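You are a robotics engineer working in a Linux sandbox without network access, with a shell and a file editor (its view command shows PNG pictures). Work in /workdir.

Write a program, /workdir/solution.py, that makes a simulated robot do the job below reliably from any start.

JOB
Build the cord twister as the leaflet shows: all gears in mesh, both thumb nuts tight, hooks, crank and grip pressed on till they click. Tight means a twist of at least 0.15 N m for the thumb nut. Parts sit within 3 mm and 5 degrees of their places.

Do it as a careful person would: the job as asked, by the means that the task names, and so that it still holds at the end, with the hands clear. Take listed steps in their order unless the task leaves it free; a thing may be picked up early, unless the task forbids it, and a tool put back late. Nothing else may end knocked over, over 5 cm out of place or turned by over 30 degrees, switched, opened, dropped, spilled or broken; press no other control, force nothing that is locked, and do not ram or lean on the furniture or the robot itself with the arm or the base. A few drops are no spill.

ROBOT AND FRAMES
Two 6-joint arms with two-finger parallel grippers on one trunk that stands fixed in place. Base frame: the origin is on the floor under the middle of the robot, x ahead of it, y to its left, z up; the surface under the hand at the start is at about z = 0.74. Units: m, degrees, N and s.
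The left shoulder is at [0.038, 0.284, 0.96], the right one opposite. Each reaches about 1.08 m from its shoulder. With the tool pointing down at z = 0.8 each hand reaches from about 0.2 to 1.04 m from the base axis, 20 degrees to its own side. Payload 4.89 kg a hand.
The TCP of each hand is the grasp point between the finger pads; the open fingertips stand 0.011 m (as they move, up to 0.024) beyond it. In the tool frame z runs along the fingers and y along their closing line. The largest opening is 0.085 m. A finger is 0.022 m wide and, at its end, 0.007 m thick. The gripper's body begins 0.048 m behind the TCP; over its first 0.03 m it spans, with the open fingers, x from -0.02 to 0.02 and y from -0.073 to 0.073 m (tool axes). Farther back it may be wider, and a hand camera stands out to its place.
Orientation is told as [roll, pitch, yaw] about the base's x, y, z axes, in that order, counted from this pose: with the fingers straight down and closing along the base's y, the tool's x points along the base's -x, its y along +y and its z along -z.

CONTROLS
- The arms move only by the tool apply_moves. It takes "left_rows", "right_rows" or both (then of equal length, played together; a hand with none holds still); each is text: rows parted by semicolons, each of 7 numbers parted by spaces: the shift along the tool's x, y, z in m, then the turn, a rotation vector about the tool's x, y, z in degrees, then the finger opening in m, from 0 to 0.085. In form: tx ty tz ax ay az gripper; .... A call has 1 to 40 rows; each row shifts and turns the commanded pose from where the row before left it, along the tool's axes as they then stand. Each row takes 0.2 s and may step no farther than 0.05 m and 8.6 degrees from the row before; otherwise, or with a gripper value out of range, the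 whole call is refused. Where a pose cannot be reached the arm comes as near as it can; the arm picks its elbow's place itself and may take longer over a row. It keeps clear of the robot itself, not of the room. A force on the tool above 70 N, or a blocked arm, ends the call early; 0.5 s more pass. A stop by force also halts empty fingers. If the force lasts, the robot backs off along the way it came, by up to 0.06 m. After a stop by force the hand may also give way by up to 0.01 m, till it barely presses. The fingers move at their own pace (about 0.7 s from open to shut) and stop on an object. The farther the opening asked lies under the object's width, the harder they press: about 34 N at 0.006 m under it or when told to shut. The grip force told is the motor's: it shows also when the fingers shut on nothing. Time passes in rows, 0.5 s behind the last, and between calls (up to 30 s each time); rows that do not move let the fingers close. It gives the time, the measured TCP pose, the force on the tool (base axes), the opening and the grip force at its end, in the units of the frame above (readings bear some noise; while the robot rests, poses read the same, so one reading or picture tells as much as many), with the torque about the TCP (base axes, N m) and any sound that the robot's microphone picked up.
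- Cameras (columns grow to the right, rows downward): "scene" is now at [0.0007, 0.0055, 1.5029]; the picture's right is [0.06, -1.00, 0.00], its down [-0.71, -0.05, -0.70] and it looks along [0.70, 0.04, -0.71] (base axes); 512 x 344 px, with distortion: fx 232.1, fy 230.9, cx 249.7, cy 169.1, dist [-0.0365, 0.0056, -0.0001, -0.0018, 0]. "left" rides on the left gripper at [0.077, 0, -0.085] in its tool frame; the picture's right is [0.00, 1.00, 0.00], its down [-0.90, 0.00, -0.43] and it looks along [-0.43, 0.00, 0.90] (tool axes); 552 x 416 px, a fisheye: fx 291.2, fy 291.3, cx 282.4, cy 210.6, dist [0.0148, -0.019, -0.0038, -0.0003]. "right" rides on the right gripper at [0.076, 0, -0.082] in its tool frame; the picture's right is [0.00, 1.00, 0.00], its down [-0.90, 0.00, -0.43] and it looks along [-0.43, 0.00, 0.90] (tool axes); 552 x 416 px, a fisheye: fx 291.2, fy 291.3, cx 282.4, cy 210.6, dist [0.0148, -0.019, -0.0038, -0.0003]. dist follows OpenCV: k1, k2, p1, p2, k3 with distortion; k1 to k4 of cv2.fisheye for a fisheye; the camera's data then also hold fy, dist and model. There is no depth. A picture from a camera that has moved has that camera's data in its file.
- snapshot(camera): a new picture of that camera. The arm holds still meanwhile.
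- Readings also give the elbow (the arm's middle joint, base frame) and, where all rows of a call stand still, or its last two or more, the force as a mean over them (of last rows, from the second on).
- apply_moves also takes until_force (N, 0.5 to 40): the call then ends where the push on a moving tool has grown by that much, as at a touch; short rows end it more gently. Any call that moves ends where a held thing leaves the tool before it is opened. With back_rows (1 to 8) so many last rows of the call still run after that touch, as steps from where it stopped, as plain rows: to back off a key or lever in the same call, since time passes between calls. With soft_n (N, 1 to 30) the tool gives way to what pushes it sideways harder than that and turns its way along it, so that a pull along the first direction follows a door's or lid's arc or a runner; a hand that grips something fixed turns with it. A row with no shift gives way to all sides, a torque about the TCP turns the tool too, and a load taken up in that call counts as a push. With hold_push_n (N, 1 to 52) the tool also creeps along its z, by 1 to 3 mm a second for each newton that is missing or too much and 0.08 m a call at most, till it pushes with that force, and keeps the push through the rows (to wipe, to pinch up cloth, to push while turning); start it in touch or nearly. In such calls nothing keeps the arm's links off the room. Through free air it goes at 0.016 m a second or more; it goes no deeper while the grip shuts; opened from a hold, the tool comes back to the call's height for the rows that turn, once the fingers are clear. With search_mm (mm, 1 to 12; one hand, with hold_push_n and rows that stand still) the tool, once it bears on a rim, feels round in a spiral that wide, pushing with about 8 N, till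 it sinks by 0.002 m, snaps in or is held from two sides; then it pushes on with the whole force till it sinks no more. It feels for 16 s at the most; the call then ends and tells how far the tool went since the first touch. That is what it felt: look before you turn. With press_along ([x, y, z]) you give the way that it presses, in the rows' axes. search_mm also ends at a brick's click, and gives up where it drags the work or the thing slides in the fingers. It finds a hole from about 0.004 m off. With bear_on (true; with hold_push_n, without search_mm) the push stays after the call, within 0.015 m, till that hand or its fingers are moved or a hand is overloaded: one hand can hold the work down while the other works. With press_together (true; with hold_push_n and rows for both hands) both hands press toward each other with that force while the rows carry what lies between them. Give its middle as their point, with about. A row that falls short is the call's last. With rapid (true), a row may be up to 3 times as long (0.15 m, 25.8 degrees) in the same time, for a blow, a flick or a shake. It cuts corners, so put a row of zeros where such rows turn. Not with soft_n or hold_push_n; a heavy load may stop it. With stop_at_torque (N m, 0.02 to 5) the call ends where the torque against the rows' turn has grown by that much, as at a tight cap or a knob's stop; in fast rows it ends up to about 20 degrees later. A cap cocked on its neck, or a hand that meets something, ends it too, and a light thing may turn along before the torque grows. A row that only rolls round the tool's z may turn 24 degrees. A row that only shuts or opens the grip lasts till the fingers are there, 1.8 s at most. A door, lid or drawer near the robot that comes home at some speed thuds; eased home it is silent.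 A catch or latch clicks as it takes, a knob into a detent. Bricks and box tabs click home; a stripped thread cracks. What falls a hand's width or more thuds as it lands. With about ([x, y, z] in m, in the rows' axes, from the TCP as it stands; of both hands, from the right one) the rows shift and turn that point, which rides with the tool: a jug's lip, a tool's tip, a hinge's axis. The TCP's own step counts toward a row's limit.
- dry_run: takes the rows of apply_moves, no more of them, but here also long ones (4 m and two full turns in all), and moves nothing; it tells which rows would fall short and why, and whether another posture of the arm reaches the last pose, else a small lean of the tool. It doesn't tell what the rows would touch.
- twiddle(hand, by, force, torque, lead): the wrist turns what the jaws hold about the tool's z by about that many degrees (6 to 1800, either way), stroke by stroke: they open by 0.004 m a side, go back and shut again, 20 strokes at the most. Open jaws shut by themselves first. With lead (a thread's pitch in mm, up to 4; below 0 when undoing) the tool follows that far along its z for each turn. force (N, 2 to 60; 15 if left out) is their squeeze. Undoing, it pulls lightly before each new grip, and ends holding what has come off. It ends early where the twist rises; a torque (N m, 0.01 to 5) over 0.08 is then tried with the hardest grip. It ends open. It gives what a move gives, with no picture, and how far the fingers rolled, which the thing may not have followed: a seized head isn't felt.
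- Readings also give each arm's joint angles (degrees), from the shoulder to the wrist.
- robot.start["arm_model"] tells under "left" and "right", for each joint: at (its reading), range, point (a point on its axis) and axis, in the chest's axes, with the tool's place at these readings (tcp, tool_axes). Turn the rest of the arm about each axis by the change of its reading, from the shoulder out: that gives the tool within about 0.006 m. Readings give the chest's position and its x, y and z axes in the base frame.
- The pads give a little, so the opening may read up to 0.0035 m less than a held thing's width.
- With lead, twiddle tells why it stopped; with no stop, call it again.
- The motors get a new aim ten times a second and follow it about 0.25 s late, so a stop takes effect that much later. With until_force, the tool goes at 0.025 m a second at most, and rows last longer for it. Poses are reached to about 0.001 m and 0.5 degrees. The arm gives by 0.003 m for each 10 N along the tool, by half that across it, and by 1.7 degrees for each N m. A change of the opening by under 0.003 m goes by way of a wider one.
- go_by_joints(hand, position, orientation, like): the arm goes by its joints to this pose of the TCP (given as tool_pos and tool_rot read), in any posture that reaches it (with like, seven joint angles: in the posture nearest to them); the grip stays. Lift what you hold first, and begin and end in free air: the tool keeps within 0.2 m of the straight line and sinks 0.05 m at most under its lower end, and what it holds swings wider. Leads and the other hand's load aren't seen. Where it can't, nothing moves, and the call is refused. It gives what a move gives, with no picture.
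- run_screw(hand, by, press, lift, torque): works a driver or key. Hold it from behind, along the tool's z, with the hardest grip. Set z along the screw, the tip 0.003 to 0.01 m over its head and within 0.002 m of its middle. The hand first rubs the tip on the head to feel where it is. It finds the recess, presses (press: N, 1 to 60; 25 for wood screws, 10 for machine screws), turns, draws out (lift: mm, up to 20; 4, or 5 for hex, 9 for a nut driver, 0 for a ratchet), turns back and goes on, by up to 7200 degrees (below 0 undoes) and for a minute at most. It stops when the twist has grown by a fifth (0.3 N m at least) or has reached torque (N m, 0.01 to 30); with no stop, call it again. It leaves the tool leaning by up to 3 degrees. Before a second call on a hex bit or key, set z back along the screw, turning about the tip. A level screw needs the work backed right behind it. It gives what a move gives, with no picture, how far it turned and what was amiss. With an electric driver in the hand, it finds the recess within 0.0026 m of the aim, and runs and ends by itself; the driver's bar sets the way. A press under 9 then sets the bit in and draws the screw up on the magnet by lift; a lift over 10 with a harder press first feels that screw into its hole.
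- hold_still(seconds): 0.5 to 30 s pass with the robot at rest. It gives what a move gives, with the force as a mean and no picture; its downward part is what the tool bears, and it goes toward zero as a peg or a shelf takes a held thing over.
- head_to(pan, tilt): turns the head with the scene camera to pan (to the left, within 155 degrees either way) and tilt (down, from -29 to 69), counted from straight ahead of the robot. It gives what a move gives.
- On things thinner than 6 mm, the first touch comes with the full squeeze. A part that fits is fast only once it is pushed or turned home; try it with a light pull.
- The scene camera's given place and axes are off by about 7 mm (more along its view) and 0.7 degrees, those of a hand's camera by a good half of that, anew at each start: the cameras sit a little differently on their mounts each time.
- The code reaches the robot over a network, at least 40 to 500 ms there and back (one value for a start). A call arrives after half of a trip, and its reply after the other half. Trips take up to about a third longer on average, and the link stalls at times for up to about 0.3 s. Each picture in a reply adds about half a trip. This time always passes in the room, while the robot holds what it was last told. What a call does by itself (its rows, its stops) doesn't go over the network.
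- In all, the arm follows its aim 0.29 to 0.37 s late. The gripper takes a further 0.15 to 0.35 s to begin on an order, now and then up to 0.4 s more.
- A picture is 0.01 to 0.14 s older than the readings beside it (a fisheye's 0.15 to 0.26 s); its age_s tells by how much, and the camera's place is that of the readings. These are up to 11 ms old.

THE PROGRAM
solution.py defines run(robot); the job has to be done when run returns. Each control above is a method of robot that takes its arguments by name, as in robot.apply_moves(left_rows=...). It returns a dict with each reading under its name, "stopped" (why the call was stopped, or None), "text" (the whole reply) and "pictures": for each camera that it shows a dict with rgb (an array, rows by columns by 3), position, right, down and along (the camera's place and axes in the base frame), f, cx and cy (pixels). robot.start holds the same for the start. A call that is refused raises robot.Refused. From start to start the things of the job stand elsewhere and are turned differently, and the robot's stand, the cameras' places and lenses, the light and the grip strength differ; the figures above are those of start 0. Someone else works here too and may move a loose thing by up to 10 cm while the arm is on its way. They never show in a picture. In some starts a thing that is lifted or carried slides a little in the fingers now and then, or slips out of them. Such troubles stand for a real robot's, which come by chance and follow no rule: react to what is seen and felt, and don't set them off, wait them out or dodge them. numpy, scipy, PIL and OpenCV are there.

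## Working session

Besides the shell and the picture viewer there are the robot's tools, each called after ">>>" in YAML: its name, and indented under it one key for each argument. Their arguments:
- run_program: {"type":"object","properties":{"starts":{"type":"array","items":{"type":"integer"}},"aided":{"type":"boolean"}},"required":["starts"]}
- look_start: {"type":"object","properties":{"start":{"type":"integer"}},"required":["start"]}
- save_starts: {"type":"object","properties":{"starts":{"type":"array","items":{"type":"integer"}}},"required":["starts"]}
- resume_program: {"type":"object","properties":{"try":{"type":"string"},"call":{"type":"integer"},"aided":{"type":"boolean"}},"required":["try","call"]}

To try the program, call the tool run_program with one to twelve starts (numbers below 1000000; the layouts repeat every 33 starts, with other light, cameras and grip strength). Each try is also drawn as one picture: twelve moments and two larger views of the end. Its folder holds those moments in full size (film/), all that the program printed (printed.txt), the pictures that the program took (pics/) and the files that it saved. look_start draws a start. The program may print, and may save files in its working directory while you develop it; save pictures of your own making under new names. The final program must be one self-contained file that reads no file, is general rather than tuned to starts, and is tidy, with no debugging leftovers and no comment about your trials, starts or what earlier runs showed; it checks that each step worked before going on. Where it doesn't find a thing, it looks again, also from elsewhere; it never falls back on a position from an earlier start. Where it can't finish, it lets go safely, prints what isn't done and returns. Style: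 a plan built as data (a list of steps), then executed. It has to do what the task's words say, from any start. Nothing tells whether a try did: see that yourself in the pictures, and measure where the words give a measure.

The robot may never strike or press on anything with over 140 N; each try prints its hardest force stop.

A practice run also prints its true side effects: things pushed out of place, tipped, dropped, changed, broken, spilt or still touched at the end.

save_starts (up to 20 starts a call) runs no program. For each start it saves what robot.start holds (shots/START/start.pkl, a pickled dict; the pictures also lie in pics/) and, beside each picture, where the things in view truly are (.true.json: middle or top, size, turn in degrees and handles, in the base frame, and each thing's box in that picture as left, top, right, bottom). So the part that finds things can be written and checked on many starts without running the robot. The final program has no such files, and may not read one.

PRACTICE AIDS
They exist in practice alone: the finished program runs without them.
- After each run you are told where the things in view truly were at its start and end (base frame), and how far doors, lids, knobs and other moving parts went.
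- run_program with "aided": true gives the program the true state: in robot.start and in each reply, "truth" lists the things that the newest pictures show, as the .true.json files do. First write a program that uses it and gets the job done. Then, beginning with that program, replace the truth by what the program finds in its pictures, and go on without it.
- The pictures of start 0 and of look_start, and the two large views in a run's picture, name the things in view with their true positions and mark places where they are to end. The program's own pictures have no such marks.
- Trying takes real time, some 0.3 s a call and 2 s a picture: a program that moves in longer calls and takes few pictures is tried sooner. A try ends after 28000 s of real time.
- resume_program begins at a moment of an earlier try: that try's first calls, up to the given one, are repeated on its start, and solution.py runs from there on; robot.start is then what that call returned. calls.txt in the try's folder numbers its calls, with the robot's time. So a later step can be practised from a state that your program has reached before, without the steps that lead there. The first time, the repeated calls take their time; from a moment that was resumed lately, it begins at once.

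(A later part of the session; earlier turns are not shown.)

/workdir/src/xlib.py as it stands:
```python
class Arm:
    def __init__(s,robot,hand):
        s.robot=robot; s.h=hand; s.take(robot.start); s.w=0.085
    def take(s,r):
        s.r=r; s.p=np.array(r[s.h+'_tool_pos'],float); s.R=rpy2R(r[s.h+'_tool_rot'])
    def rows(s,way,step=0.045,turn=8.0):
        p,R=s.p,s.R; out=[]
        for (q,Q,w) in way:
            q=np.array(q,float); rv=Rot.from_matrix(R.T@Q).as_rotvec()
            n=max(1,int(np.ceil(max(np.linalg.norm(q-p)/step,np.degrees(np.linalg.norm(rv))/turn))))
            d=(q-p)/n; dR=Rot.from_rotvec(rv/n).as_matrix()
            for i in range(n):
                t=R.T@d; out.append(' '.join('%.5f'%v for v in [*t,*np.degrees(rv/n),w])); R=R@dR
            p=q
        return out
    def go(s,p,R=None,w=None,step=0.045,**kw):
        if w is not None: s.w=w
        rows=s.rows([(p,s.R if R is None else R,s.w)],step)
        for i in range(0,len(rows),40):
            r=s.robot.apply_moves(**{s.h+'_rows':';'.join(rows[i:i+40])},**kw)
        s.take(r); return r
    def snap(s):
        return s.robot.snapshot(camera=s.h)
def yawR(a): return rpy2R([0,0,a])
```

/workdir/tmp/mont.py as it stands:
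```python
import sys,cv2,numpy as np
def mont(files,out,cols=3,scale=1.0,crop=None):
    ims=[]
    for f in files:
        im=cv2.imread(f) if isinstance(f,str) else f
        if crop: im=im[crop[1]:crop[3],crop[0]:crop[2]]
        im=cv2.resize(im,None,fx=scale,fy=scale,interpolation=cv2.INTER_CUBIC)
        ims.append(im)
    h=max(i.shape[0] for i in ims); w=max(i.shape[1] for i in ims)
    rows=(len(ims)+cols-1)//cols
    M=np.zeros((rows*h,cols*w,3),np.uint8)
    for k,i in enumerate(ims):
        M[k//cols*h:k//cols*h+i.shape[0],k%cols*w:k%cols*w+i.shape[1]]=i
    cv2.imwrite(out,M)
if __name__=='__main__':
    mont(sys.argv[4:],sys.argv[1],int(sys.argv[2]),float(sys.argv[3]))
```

View /workdir/tmp/m.png

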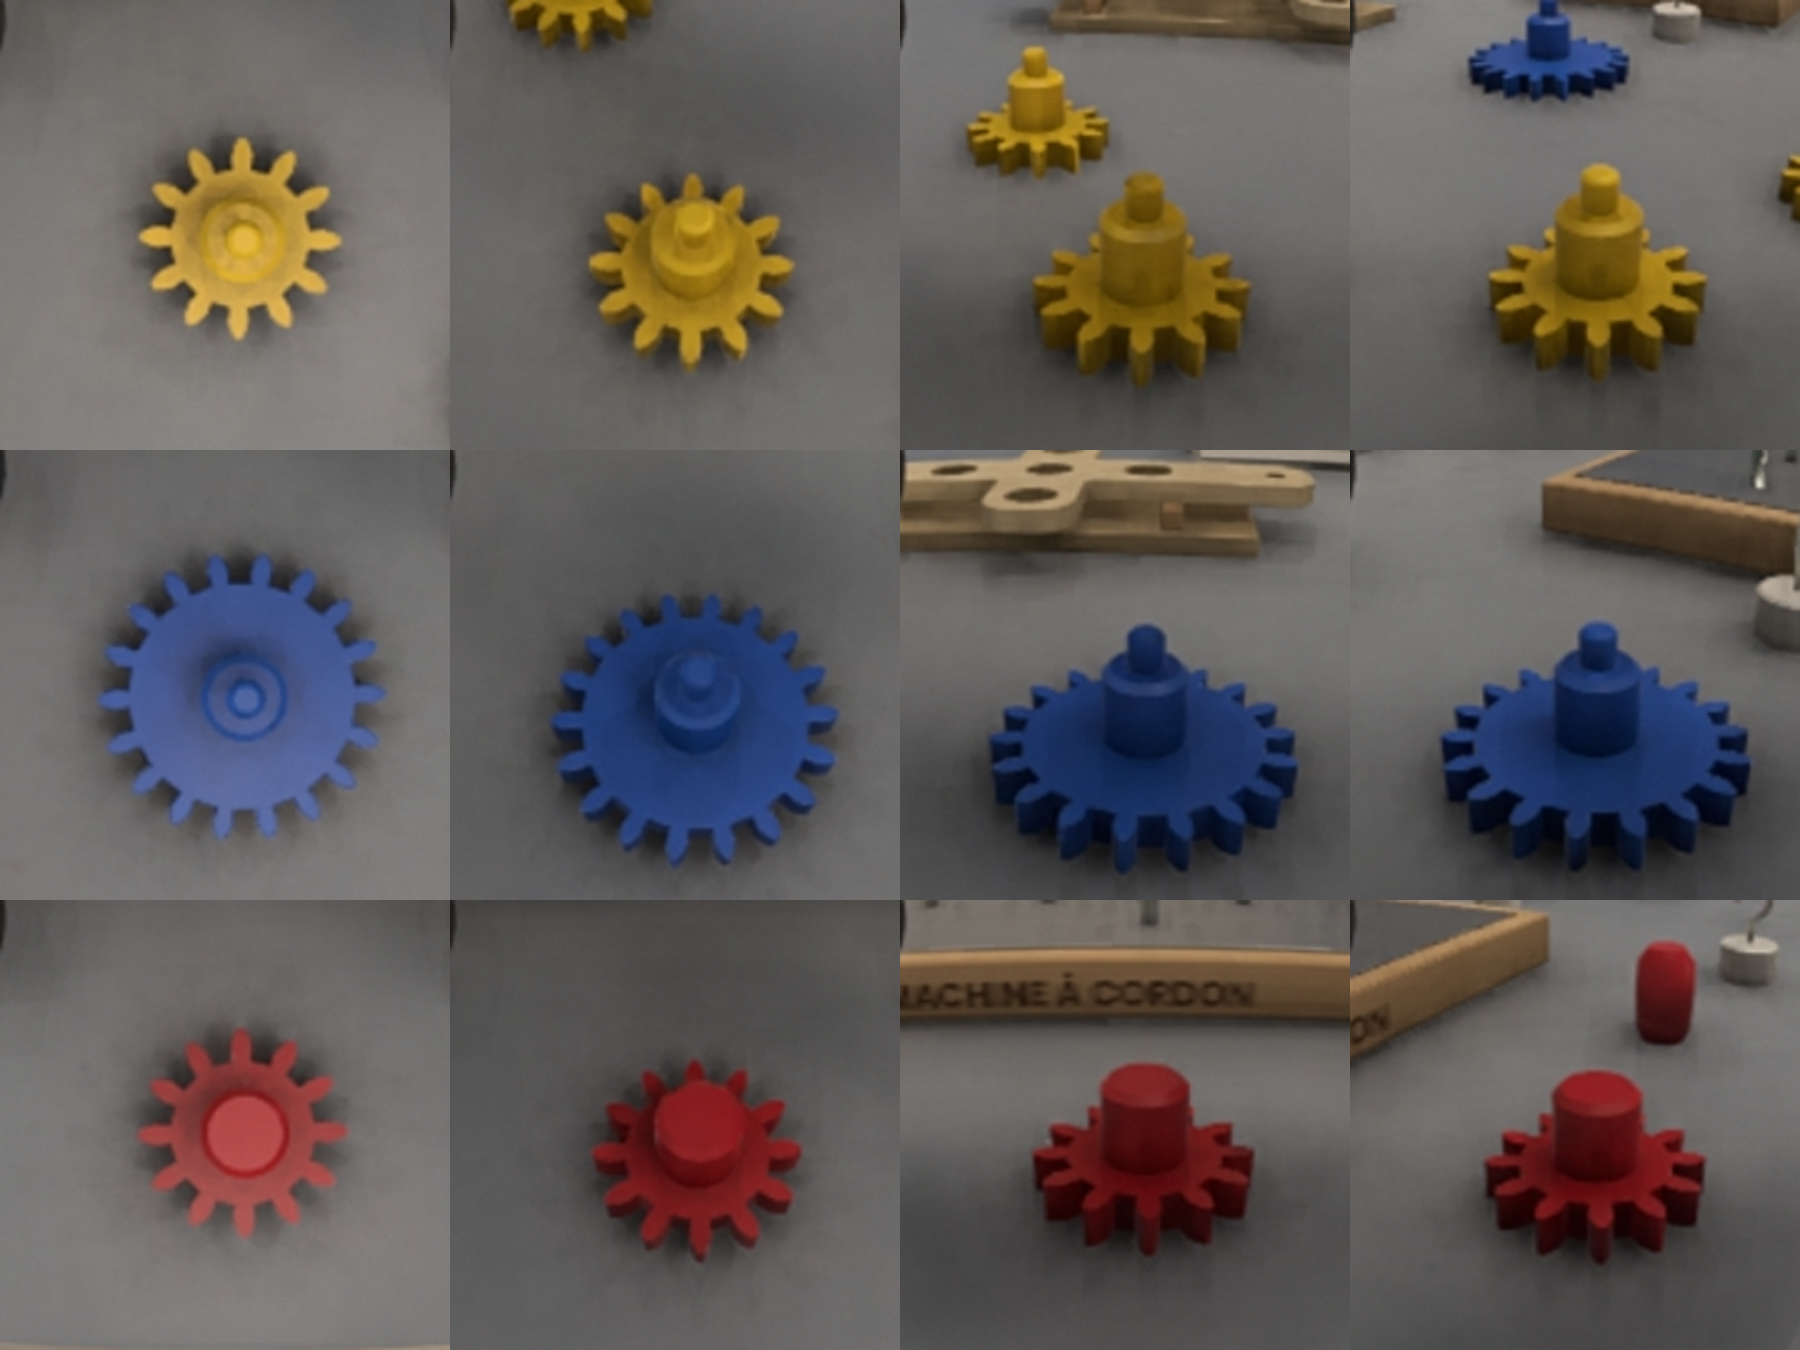

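View /workdir/tmp/m2.png

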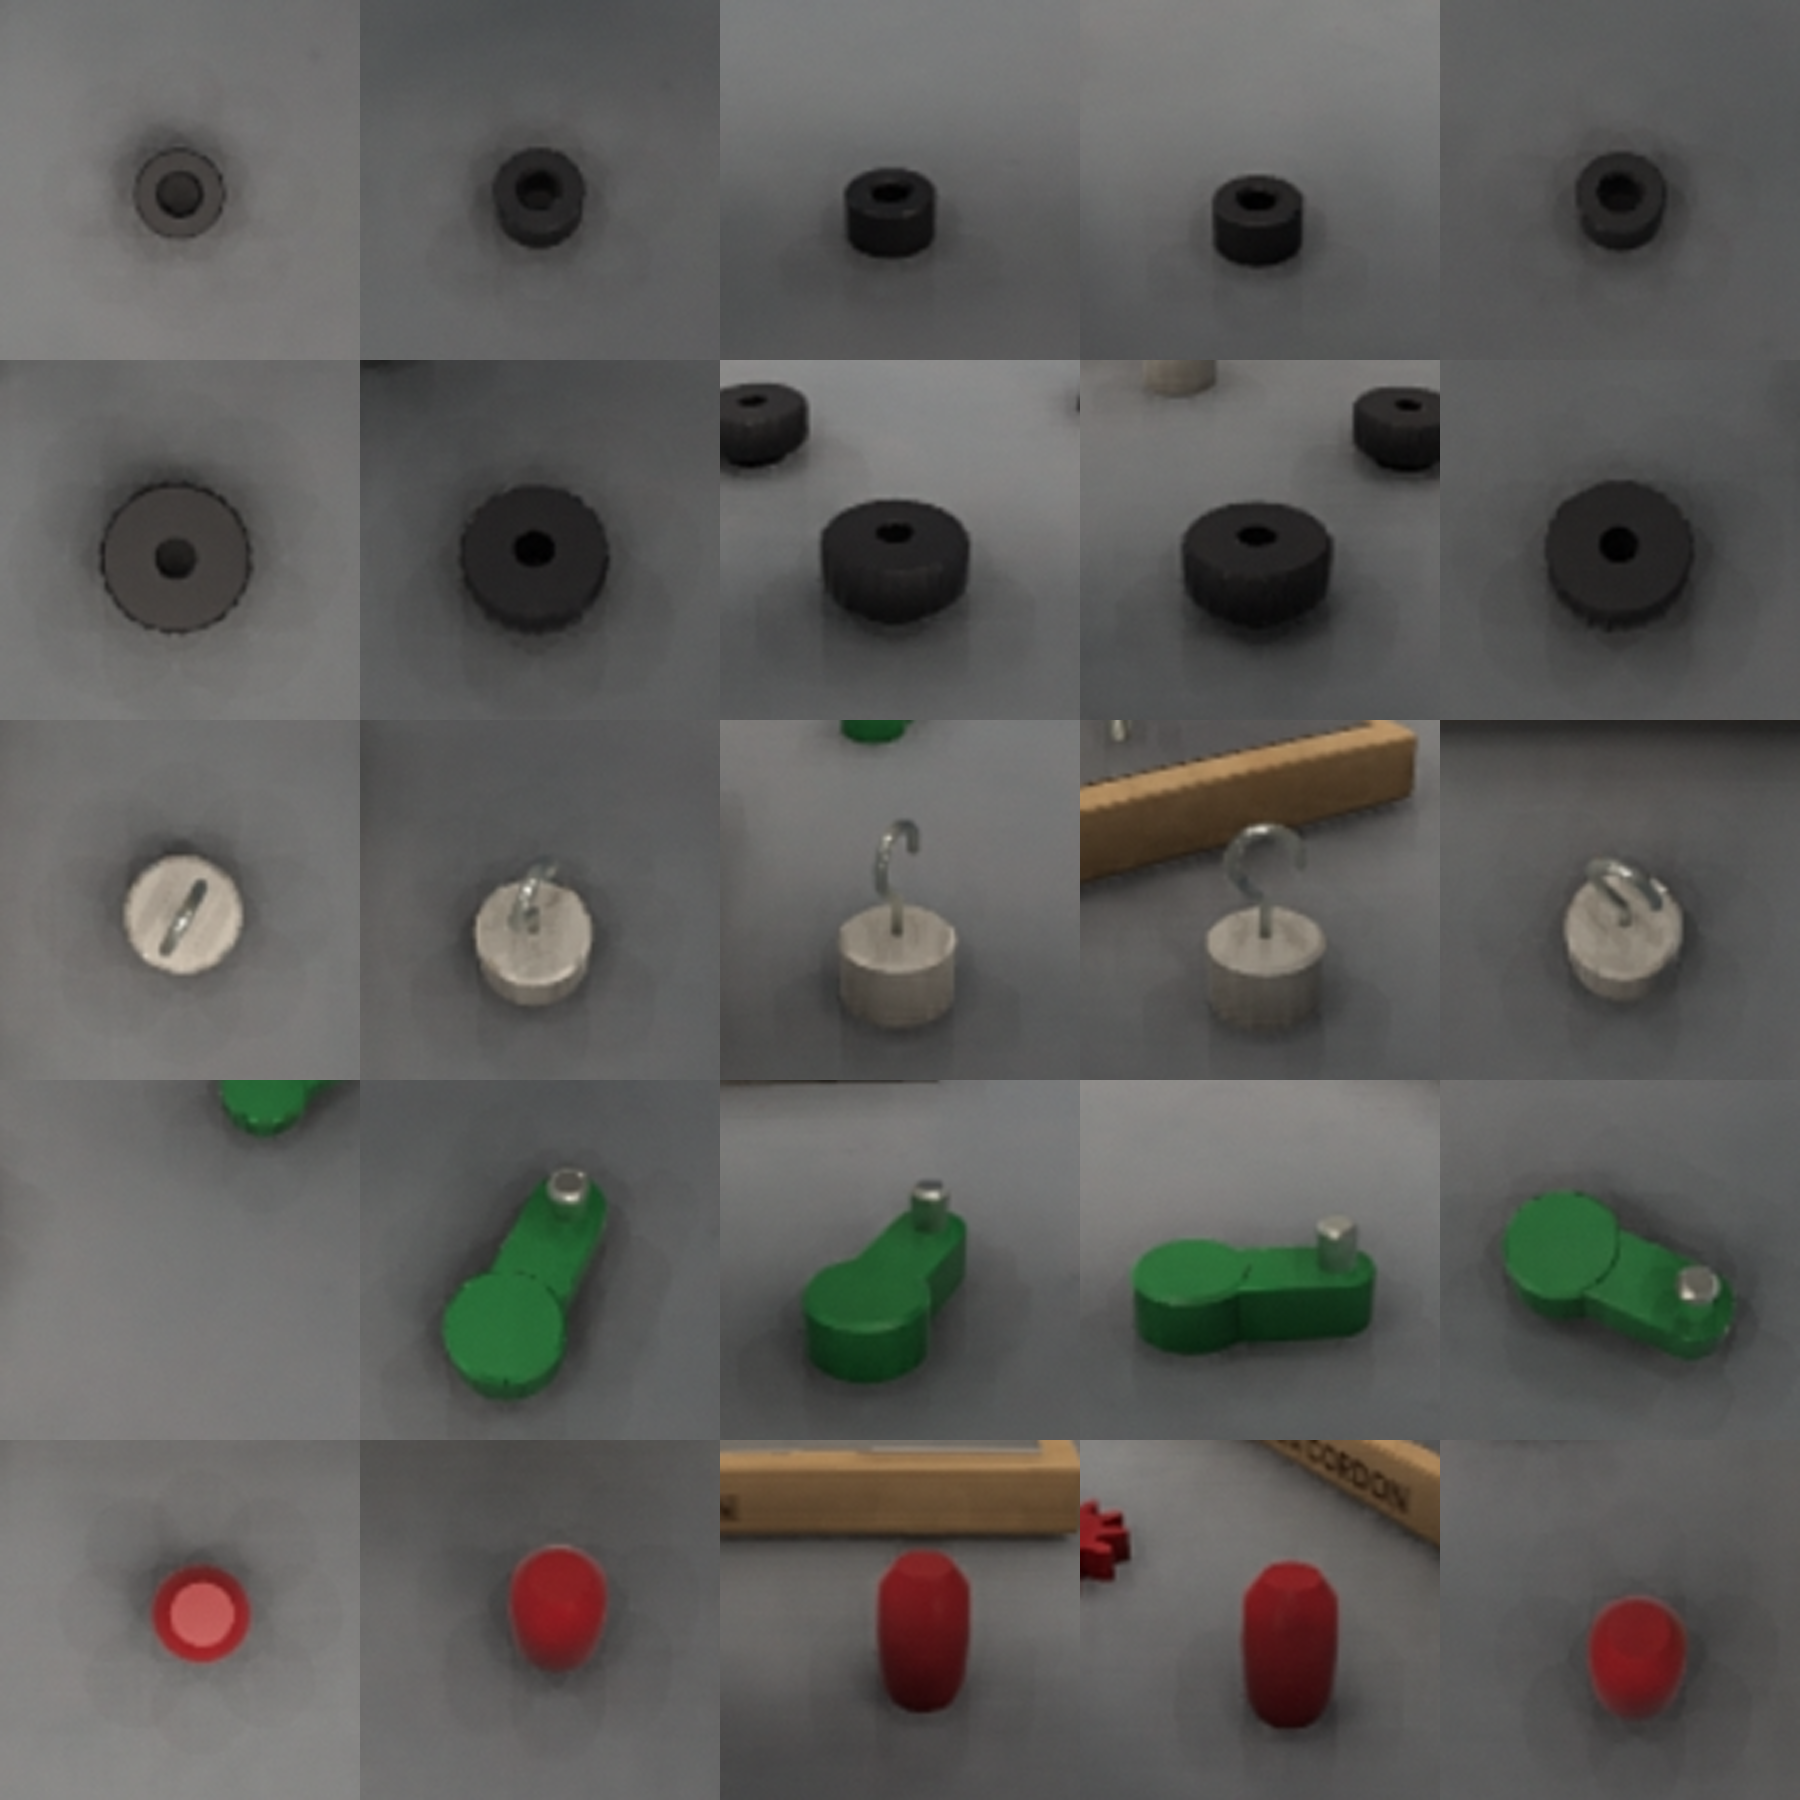

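```bash
cd /workdir; python3 - <<'E'
import sys,glob; sys.path.insert(0,'/workdir/tmp')
from mont import *
d='/workdir/runs/005_start0/'
ims=[]
for n in ['base_0_0','baseA_0_0','baseA_0_-35','baseA_80_0','plA_0_25','pl_0_-40']:
        ims.append(cv2.imread(d+f'{n}.png')[::-1,::-1][90:380,46:506])
mont(ims,'/workdir/tmp/m.png',2,2)
E
```

```text
(no output)
```

View /workdir/tmp/m.png

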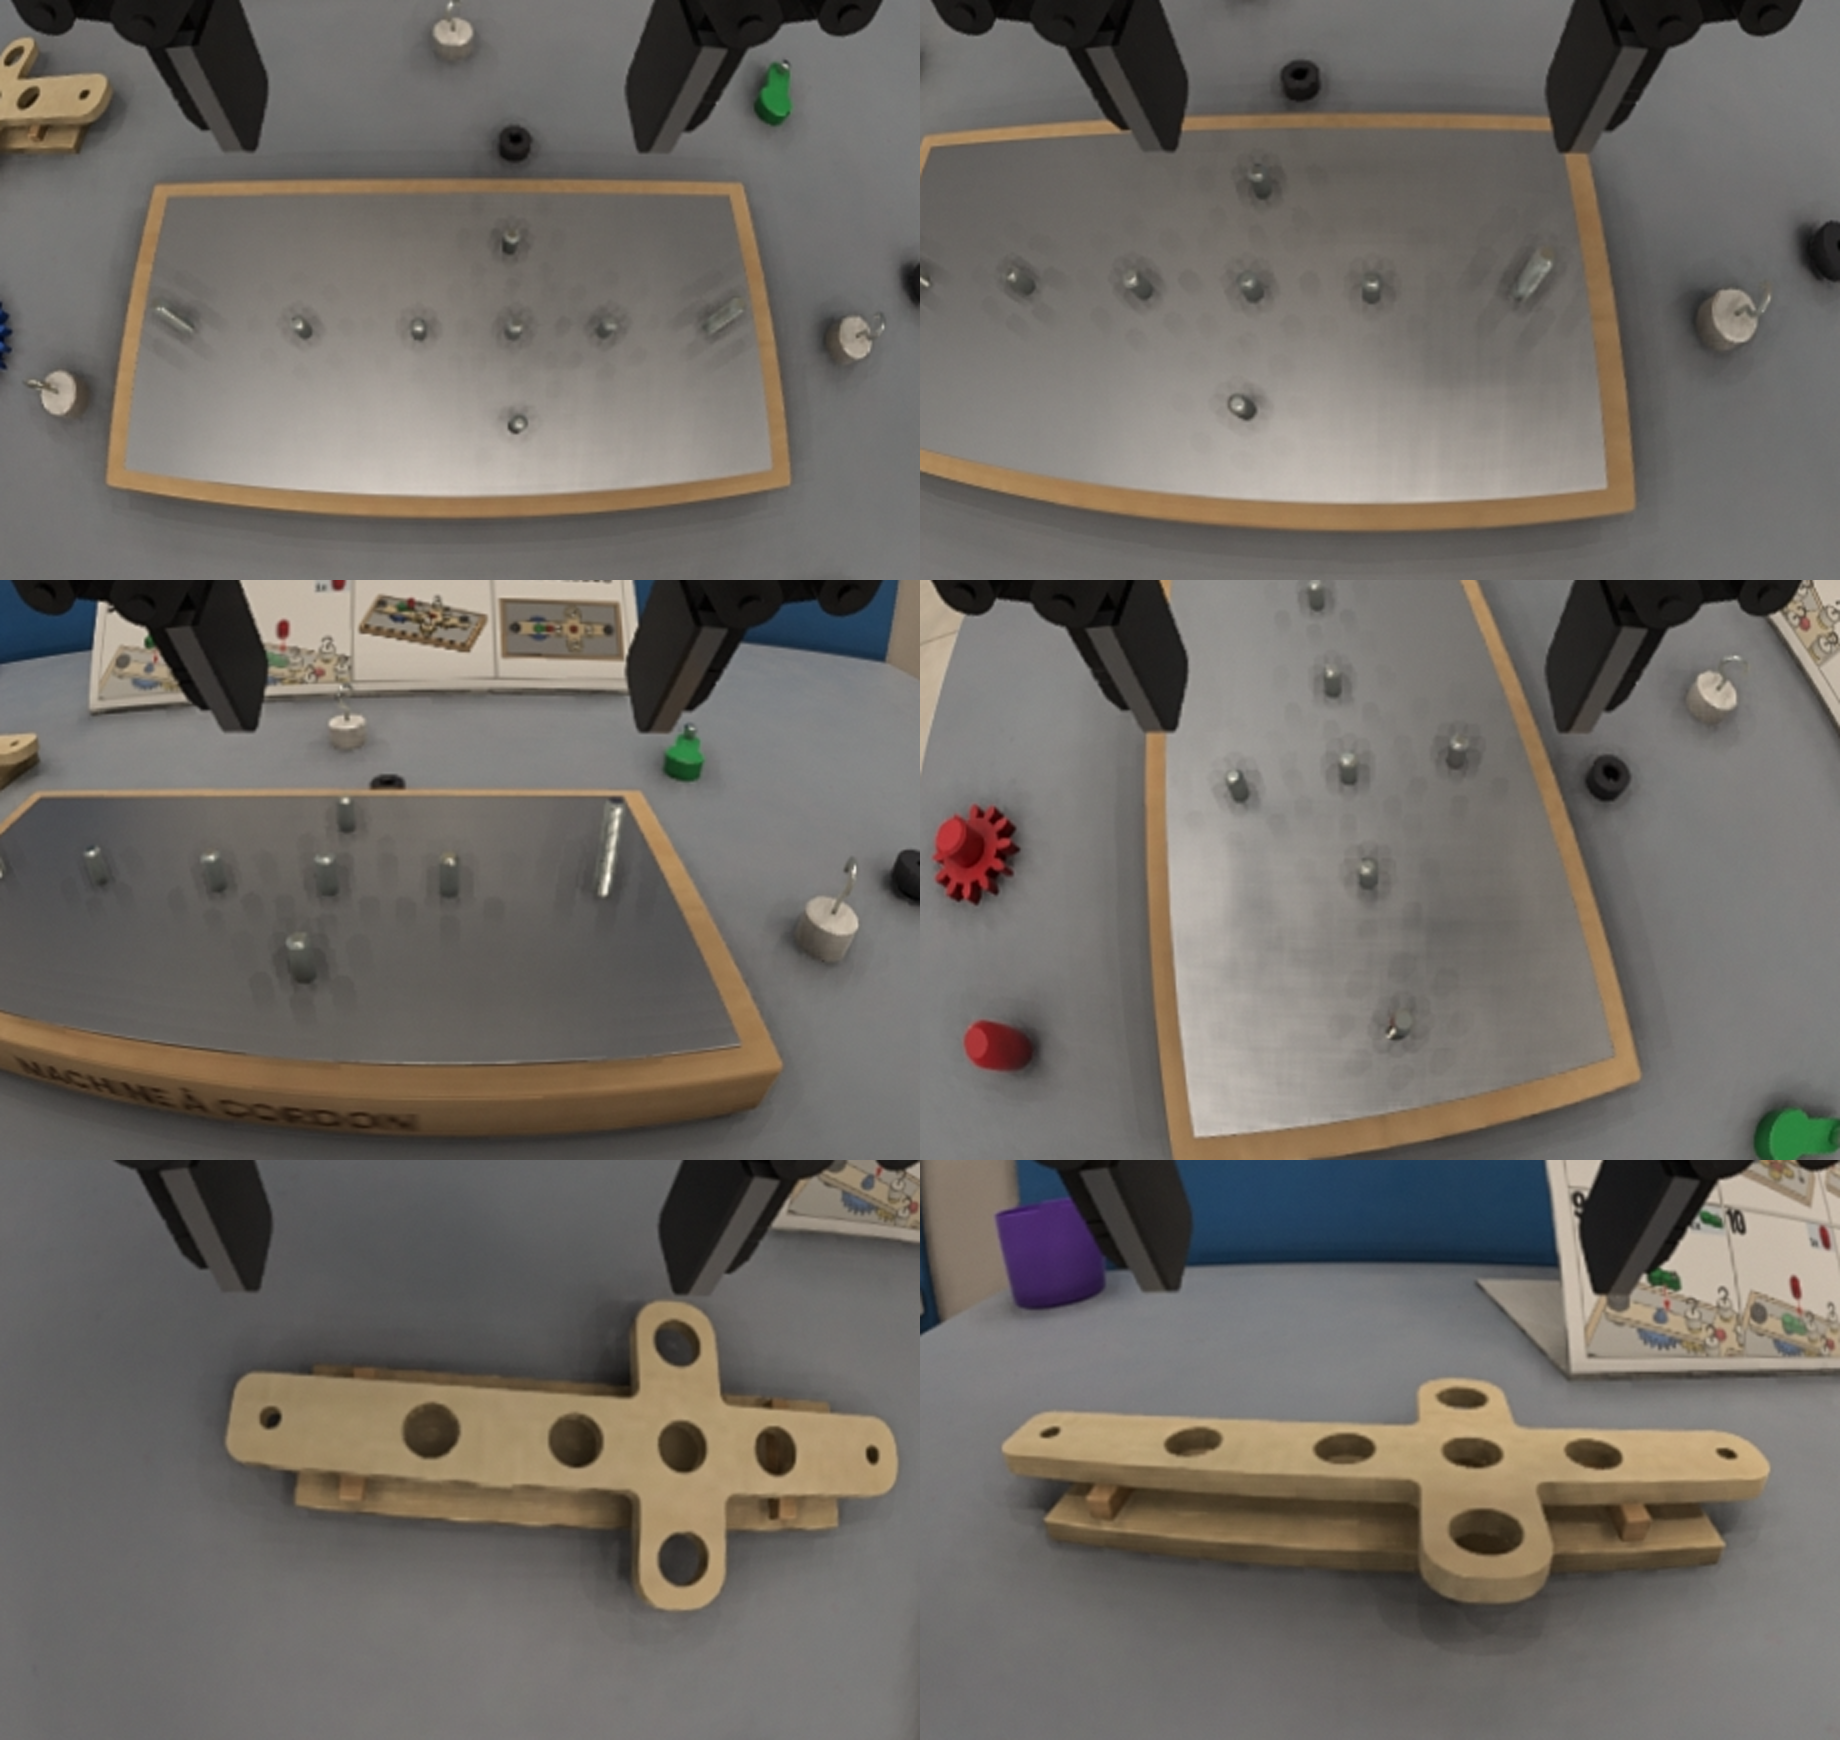

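View /workdir/runs/005_start0/film.png

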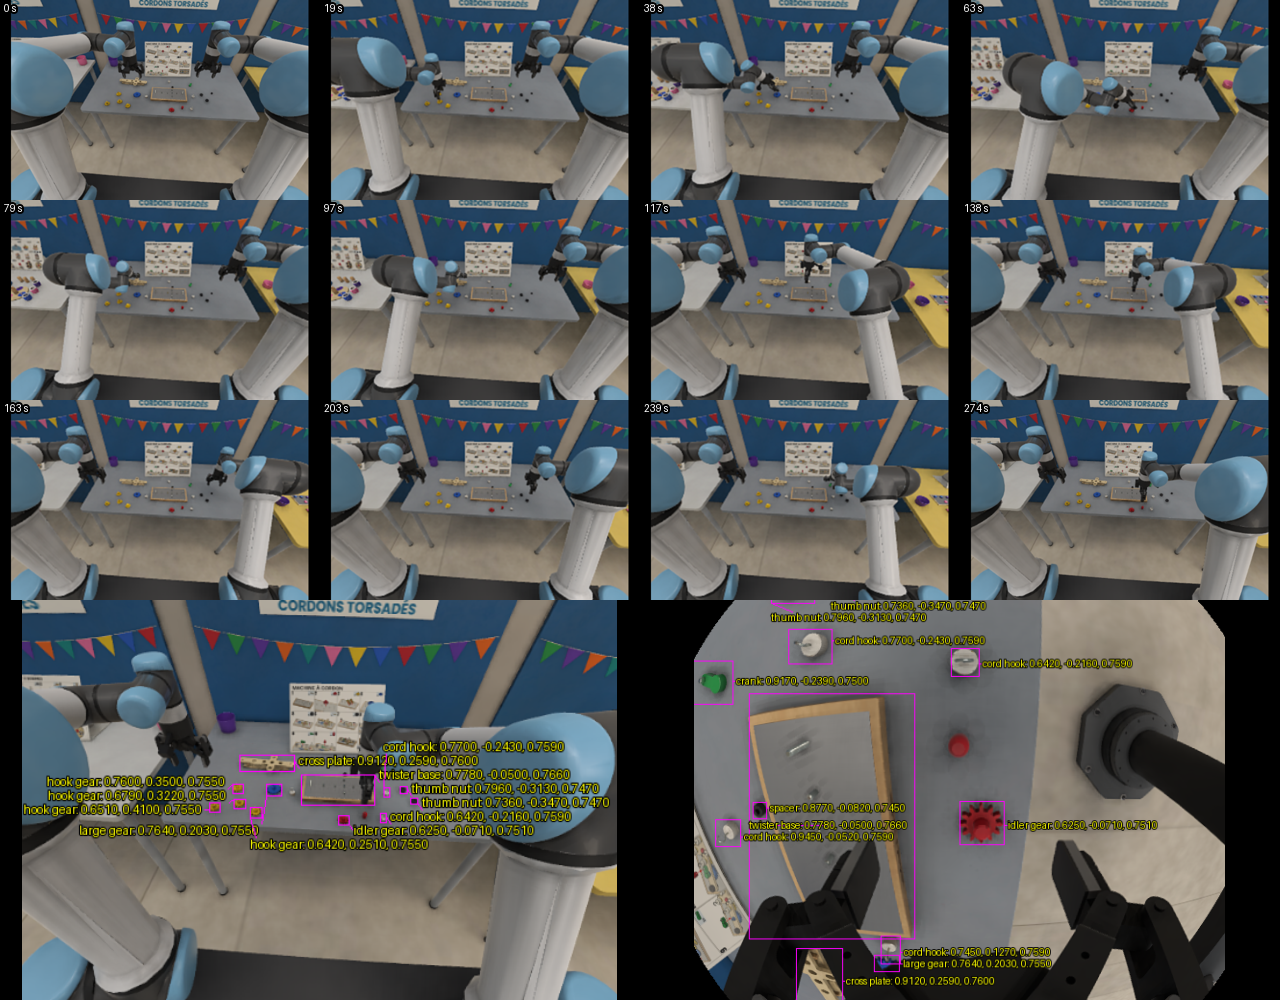

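```bash
cd /workdir; cat > tmp/x3.py <<'E'
import time
def run(robot):
    A=Arm(robot,'right')
    def pr(n,r): print(n,r['time_s'],r['right_tool_pos'],r['right_tool_rot'],r['right_force'],r['right_width'],r['stopped'],'%.1f'%(time.time()-t0))
    t0=time.time()
    r=A.go([0.70,-0.42,0.83],yawR(0)); pr('go',r)
    for i in range(3): pr('zero',robot.apply_moves(right_rows='0 0 0 0 0 0 0.085'))
    pr('hold',robot.hold_still(seconds=2))
    for i in range(6): pr('x+.2',robot.apply_moves(right_rows='-0.0002 0 0 0 0 0 0.085;0 0 0 0 0 0 0.085'))
    for i in range(6): pr('x-.2',robot.apply_moves(right_rows='0.0002 0 0 0 0 0 0.085;0 0 0 0 0 0 0.085'))
    for i in range(4): pr('y+.5',robot.apply_moves(right_rows='0 0.0005 0 0 0 0 0.085;0 0 0 0 0 0 0.085'))
    for i in range(4): pr('y-.5',robot.apply_moves(right_rows='0 -0.0005 0 0 0 0 0.085;0 0 0 0 0 0 0.085'))
    for i in range(3): pr('rz.2',robot.apply_moves(right_rows='0 0 0 0 0 0.2 0.085;0 0 0 0 0 0 0.085'))
    for i in range(3): pr('ry.2',robot.apply_moves(right_rows='0 0 0 0 0.2 0 0.085;0 0 0 0 0 0 0.085'))
    pr('back',robot.apply_moves(right_rows='0 0 0 0 -0.6 -0.6 0.085;0 0 0 0 0 0 0.085'))
    for i in range(4): pr('z5',robot.apply_moves(right_rows='0 0 0.005 0 0 0 0.085;0 0 0 0 0 0 0.085'))
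    for w in (0.0,0.016,0.026,0.04,0.06,0.085):
        r=robot.apply_moves(right_rows=f'0 0 0 0 0 0 {w}'); pr('w',r)
        r=robot.apply_moves(right_rows=';'.join([f'0 0 0.003 0 0 0 {w}']*30),until_force=3); pr('touch',r)
        if w==0: print(r['text'])
        pr('zero',robot.apply_moves(right_rows=f'0 0 0 0 0 0 {w};0 0 0 0 0 0 {w};0 0 0 0 0 0 {w}'))
        pr('up',robot.apply_moves(right_rows=f'0 0 -0.02 0 0 0 {w};0 0 0 0 0 0 {w};0 0 0 0 0 0 {w}'))
        robot.snapshot(camera='right')
    r=robot.dry_run(right_rows='-0.35 0 0 0 0 0 0.085'); print(r)
    r=robot.dry_run(right_rows='-0.1 0 0 0 0 0 0.085'); print(r)
    r=robot.head_to(pan=0,tilt=50); print(r.keys(), r['pictures'].keys())
E
cat src/geo.py src/xlib.py tmp/x3.py > solution.py
```

```text
(no output)
```

>>> run_program:
  starts: [0]

```text
start 0: the program ran to its end; ended at 91 s after 69 calls; force stops 0; side effects: none; picture: runs/006_start0/film.png
truly, at the start (base frame, m): twister base middle [0.778, -0.05, 0.766], turned -90.0 degrees; idler gear middle [0.625, -0.071, 0.751], turned -89.0 degrees; large gear middle [0.764, 0.203, 0.755], turned -148.0 degrees; hook gear middle [0.679, 0.322, 0.755], turned -61.0 degrees; hook gear middle [0.651, 0.41, 0.755], turned 126.0 degrees; hook gear middle [0.642, 0.251, 0.755], turned 79.0 degrees; hook gear middle [0.76, 0.35, 0.755], turned -83.0 degrees; spacer middle [0.877, -0.082, 0.745], turned -123.0 degrees; spacer middle [0.824, -0.404, 0.745], turned 31.0 degrees; cross plate middle [0.912, 0.259, 0.76], turned -94.0 degrees; thumb nut middle [0.736, -0.347, 0.747], turned 175.0 degrees; thumb nut middle [0.796, -0.313, 0.747], turned -22.0 degrees; cord hook middle [0.745, 0.127, 0.759], turned 96.0 degrees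; cord hook middle [0.642, -0.216, 0.759], turned -179.0 degrees; cord hook middle [0.77, -0.243, 0.759], turned 151.0 degrees; crank middle [0.917, -0.239, 0.75], turned -26.0 degrees
truly, at the end (base frame, m): twister base middle [0.778, -0.05, 0.766], turned -90.0 degrees; idler gear middle [0.625, -0.071, 0.751], turned -89.0 degrees; large gear middle [0.764, 0.203, 0.755], turned -148.0 degrees; hook gear middle [0.679, 0.322, 0.755], turned -61.0 degrees; hook gear middle [0.651, 0.41, 0.755], turned 126.0 degrees; hook gear middle [0.642, 0.251, 0.755], turned 79.0 degrees; hook gear middle [0.76, 0.35, 0.755], turned -83.0 degrees; spacer middle [0.877, -0.082, 0.745], turned -123.0 degrees; spacer middle [0.824, -0.404, 0.745], turned 31.0 degrees; cross plate middle [0.912, 0.259, 0.76], turned -94.0 degrees; thumb nut middle [0.736, -0.347, 0.747], turned 175.0 degrees; thumb nut middle [0.796, -0.313, 0.747], turned -22.0 degrees; cord hook middle [0.745, 0.127, 0.759], turned 96.0 degrees; cord hook middle [0.642, -0.216, 0.759], turned -179.0 degrees; cord hook middle [0.945, -0.052, 0.759], turned 150.0 degrees; cord hook middle [0.77, -0.243, 0.759], turned 151.0 degrees
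.7638] [0.0, 0.0, 0.0] [1.5, 0.0, 1.3] 0.026 None 65.1
up 67.9 [0.7005, -0.4206, 0.7845] [0.0, 0.0, 0.0] [1.1, 0.2, 0.0] 0.026 None 66.1
w 69.5 [0.7005, -0.4206, 0.7844] [0.0, 0.0, 0.0] [0.0, 0.6, -0.4] 0.04 None 69.0
touch 72.1 [0.6998, -0.4208, 0.7624] [0.0, 0.0, 0.0] [0.0, -0.1, 0.4] 0.04 stopped in row 10 (right hand): the force on the tool changed by as much as was asked; the commanded pose now lies on the row's line, as far along as the tool got 70.9
zero 73.5 [0.6998, -0.4208, 0.7624] [0.0, 0.0, 0.0] [0.7, -0.2, 0.4] 0.04 None 72.6
up 74.9 [0.7008, -0.4225, 0.782] [0.0, 0.0, 0.0] [0.0, 0.3, -0.3] 0.04 None 73.8
w 76.5 [0.7008, -0.4225, 0.782] [0.0, 0.0, 0.0] [0.6, 0.4, 0.3] 0.0601 None 77.1
touch 79.2 [0.6989, -0.42, 0.7589] [0.0, 0.0, 0.0] [-0.3, 0.5, 0.8] 0.0601 stopped in row 10 (right hand): the force on the tool changed by as much as was asked; the commanded pose now lies on the row's line, as far along as the tool got 79.0
zero 80.7 [0.6989, -0.42, 0.7589] [0.0, 0.0, 0.0] [-0.3, 0.6, 0.3] 0.0601 None 80.5
up 82.1 [0.699, -0.4202, 0.7779] [0.0, 0.0, 0.0] [-0.3, 0.2, 0.5] 0.0601 None 81.5
w 83.9 [0.699, -0.4201, 0.7779] [0.0, 0.0, 0.0] [-0.7, 0.0, 0.0] 0.0847 None 84.5
touch 86.8 [0.7003, -0.4205, 0.751] [0.0, 0.0, 0.0] [0.0, 0.3, 1.1] 0.0853 stopped in row 12 (right hand): the force on the tool changed by as much as was asked; the commanded pose now lies on the row's line, as far along as the tool got 86.5
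zero 88.2 [0.7003, -0.4194, 0.751] [0.0, 0.0, 0.0] [0.9, -0.4, -1.0] 0.0849 None 88.1
up 89.7 [0.7001, -0.4197, 0.7712] [0.0, 0.0, 0.0] [-0.2, 0.0, -0.3] 0.0849 None 89.0
{'stopped': None, 'text': 'right hand would fall short: row 1 (row 1: joint 3 at its end (1 is at the shoulder); short by 0.061 m and 0.0 degrees; no clear posture reaches the last pose from here)', 'right hand would fall short': 'row 1 (row 1: joint 3 at its end (1 is at the shoulder); short by 0.061 m and 0.0 degrees; no clear posture reaches the last pose from here)', 'pictures': {}}
{'stopped': None, 'text': 'every row is in reach', 'every row is in reach': '', 'pictures': {}}
dict_keys(['stopped', 'text', 'time_s', 'left_tool_pos', 'left_tool_rot', 'left_force', 'left_wrist_torque', 'left_width', 'left_grasp_force', 'left_joint angles', 'left_elbow', 'right_tool_pos', 'right_tool_rot', 'right_force', 'right_wrist_torque', 'right_width', 'right_grasp_force', 'right_joint angles', 'right_elbow', 'chest position', 'chest axes', 'head pan, tilt', 'pictures']) dict_keys([])
```

```bash
cd /workdir; cut -c1-400 runs/006_start0/printed.txt | head -60
```

```text
go 2.0 [0.7026, -0.4193, 0.8276] [0.1, 0.1, 0.0] [-0.1, -0.3, -0.2] 0.085 None 1.7
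zero 3.0 [0.7026, -0.4194, 0.8274] [0.0, 0.0, 0.0] [-0.5, -0.8, 0.7] 0.085 None 2.6
zero 4.0 [0.7026, -0.4194, 0.8275] [0.0, 0.0, 0.0] [-0.3, -0.9, -0.4] 0.085 None 3.5
zero 5.0 [0.7026, -0.4194, 0.8275] [0.0, 0.0, 0.0] [-0.1, -0.4, -0.2] 0.085 None 4.4
hold 7.7 [0.7026, -0.4194, 0.8275] [0.0, 0.0, 0.0] [-0.2, 0.1, 0.0] 0.085 None 6.9
x+.2 8.9 [0.7029, -0.4194, 0.8286] [0.0, 0.0, 0.0] [0.0, -0.4, 0.1] 0.085 None 7.9
x+.2 10.1 [0.7017, -0.4194, 0.8285] [0.0, 0.0, 0.0] [-0.2, -0.3, -0.2] 0.085 None 8.9
x+.2 11.3 [0.7017, -0.4193, 0.8294] [0.0, 0.0, 0.0] [0.3, -0.7, -0.3] 0.085 None 9.9
x+.2 12.5 [0.7018, -0.4204, 0.8294] [0.0, 0.0, 0.0] [0.6, 0.2, 0.2] 0.085 None 11.4
x+.2 13.7 [0.7018, -0.4204, 0.8294] [0.0, 0.0, 0.0] [0.0, -0.9, 0.6] 0.085 None 12.5
x+.2 14.9 [0.702, -0.4197, 0.8302] [0.0, 0.0, 0.0] [0.3, -0.6, 0.1] 0.085 None 13.5
x-.2 16.1 [0.702, -0.4197, 0.8301] [0.0, 0.0, 0.0] [-0.5, 0.7, -0.2] 0.085 None 14.5
x-.2 17.3 [0.7017, -0.4189, 0.8293] [0.0, 0.0, 0.0] [0.7, 0.3, -0.8] 0.085 None 15.4
x-.2 18.5 [0.7018, -0.4187, 0.8304] [0.0, 0.0, 0.0] [-1.0, 0.3, 0.0] 0.085 None 16.9
x-.2 19.8 [0.702, -0.4198, 0.8302] [0.0, 0.0, 0.0] [-0.2, -0.2, 0.7] 0.085 None 18.1
x-.2 21.0 [0.7008, -0.4198, 0.8304] [0.0, 0.0, 0.0] [-0.6, -0.7, 1.2] 0.085 None 19.1
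x-.2 22.2 [0.7008, -0.4198, 0.8304] [0.0, 0.0, 0.0] [0.1, -0.8, -0.3] 0.085 None 20.2
y+.5 23.4 [0.7008, -0.4191, 0.8301] [0.0, 0.0, 0.0] [0.4, 0.5, 0.3] 0.085 None 21.2
y+.5 24.6 [0.7008, -0.4191, 0.8301] [0.0, 0.0, 0.0] [0.0, 1.1, -0.2] 0.085 None 22.8
y+.5 25.8 [0.7008, -0.4179, 0.8302] [0.0, 0.0, 0.0] [-0.1, 0.0, 1.1] 0.085 None 23.8
y+.5 27.0 [0.7008, -0.4179, 0.8302] [0.0, 0.0, 0.0] [-0.1, 0.0, -0.6] 0.085 None 24.9
y-.5 28.4 [0.7008, -0.4179, 0.8302] [0.0, 0.0, 0.0] [-0.1, -0.3, -0.3] 0.085 None 26.0
y-.5 29.6 [0.7009, -0.4188, 0.8305] [0.0, 0.0, 0.0] [-0.3, -0.1, -0.3] 0.085 None 27.1
y-.5 30.8 [0.7009, -0.4188, 0.8305] [0.0, 0.0, 0.0] [0.0, 0.0, -0.2] 0.085 None 28.7
y-.5 32.0 [0.6999, -0.4197, 0.8302] [0.0, 0.0, 0.0] [0.2, -0.7, 0.5] 0.085 None 29.8
rz.2 33.2 [0.6988, -0.42, 0.8302] [0.0, 0.0, 0.0] [-0.2, 0.3, -0.8] 0.085 None 30.7
rz.2 34.4 [0.6998, -0.4198, 0.8303] [0.0, 0.0, -0.5] [0.2, 0.0, 0.7] 0.085 None 31.7
rz.2 35.6 [0.6998, -0.4198, 0.8303] [0.0, 0.0, -0.5] [1.0, -0.5, -0.2] 0.085 None 32.6
ry.2 36.8 [0.7, -0.4207, 0.8304] [0.0, 0.0, -0.5] [-0.2, 0.3, 1.1] 0.085 None 34.1
ry.2 38.0 [0.701, -0.4206, 0.8294] [0.0, 0.5, -0.5] [0.1, -0.4, 0.7] 0.085 None 35.2
ry.2 39.3 [0.7001, -0.421, 0.8297] [0.0, 0.5, -0.5] [0.2, 0.6, -0.5] 0.085 None 36.2
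back 40.5 [0.6999, -0.421, 0.8297] [0.0, 0.0, 0.0] [-0.3, -0.1, 0.0] 0.085 None 37.3
z5 41.7 [0.7009, -0.4211, 0.8244] [0.0, 0.0, 0.0] [0.6, -0.2, -0.4] 0.085 None 38.3
z5 42.9 [0.702, -0.4197, 0.8192] [0.0, 0.0, 0.0] [0.1, -0.3, 0.5] 0.085 None 39.9
z5 44.1 [0.702, -0.4196, 0.8144] [0.0, 0.0, 0.0] [0.1, 0.0, 1.0] 0.085 None 40.9
z5 45.3 [0.7018, -0.4198, 0.8093] [0.0, 0.0, 0.0] [0.4, 0.4, -0.1] 0.085 None 41.8
w 47.1 [0.7018, -0.4198, 0.8094] [0.0, 0.0, 0.0] [-0.3, -0.1, 0.3] 0.0 None 43.3
touch 51.3 [0.7007, -0.4202, 0.7639] [0.0, 0.0, 0.0] [-0.5, 0.1, 1.4] 0.0 stopped in row 18 (right hand): the force on the tool changed by as much as was asked; the commanded pose now lies on the row's line, as far along as the tool got 47.1
time_s: 51.3
left_tool_pos: [0.6496, 0.1876, 1.0104]
left_tool_rot: [0.0, 0.0, 0.0]
left_force: [0.6, -0.1, 0.5]
left_wrist_torque: [0.03, 0.0, -0.02]
left_width: 0.085
left_grasp_force: 0.1
left_joint angles: [9.3, 19.6, 0.0, 86.4, 106.0, 90.0, 9.3]
left_elbow: [0.2008, 0.389, 1.3615]
right_tool_pos: [0.7007, -0.4202, 0.7639]
right_tool_rot: [0.0, 0.0, 0.0]
right_force: [-0.5, 0.1, 1.4]
right_wrist_torque: [0.02, 0.01, 0.0]
right_width: 0.0
right_grasp_force: 27.0
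right_joint angles: [-12.1, 38.0, 0.0, 99.5, 137.5, 90.0, -12.1]
right_elbow: [0.3154, -0.4661, 1.2945]
right joints allow a turn about the tool's z of: [180.0, -160.0]
chest position: [0.0, -0.0, 0.9599]
chest axes: [[1.0, 0.0, 0.0], [0.0, 1.0, 0.0], [0.0, 0.0, 1.0]]
head pan, tilt: [3.7, 45.3]
stopped in row 18 (right hand): the force on the tool changed by as much as was asked; the commanded pose now lies on the row's line, as far along as the tool got
```

```bash
cd /workdir; cat > tmp/x4.py <<'E'
import time,pickle
def run(robot):
    A=Arm(robot,'right'); log=[]
    def pr(n,r,snap=True):
        c=robot.snapshot(camera='right')['pictures']['right'] if snap else None
        log.append((n,{k:v for k,v in r.items() if k not in('pictures',)},c))
        print(n,r['time_s'],r['right_tool_pos'],r['right_tool_rot'],r['right_joint angles'],c and c['position'],'%.1f'%(time.time()-t0))
    t0=time.time()
    r=A.go([0.76,-0.2,0.83],yawR(0)); pr('go',r)
    Z=';0 0 0 0 0 0 0.085'
    for i in range(8): pr('x+.2',robot.apply_moves(right_rows='-0.0002 0 0 0 0 0 0.085'+Z))
    for i in range(4): pr('y+.5',robot.apply_moves(right_rows='0 0.0005 0 0 0 0 0.085'+Z))
    for i in range(3): pr('rz.2',robot.apply_moves(right_rows='0 0 0 0 0 0.2 0.085'+Z))
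    for i in range(4): pr('back+forth',robot.apply_moves(right_rows='0 0.01 0 0 0 0 0.085;0 -0.01 0 0 0 0 0.085'+Z))
    for i in range(4): pr('uf',robot.apply_moves(right_rows='0 0 0.001 0 0 0 0.085;0 0 0.001 0 0 0 0.085',until_force=5))
    for i in range(4): pr('tiny',robot.apply_moves(right_rows=';'.join(['0 0 0.00002 0 0 0 0.085']*8)))
    pickle.dump(log,open('log.pkl','wb'))
E
cat src/geo.py src/xlib.py tmp/x4.py > solution.py
```

```text
(no output)
```

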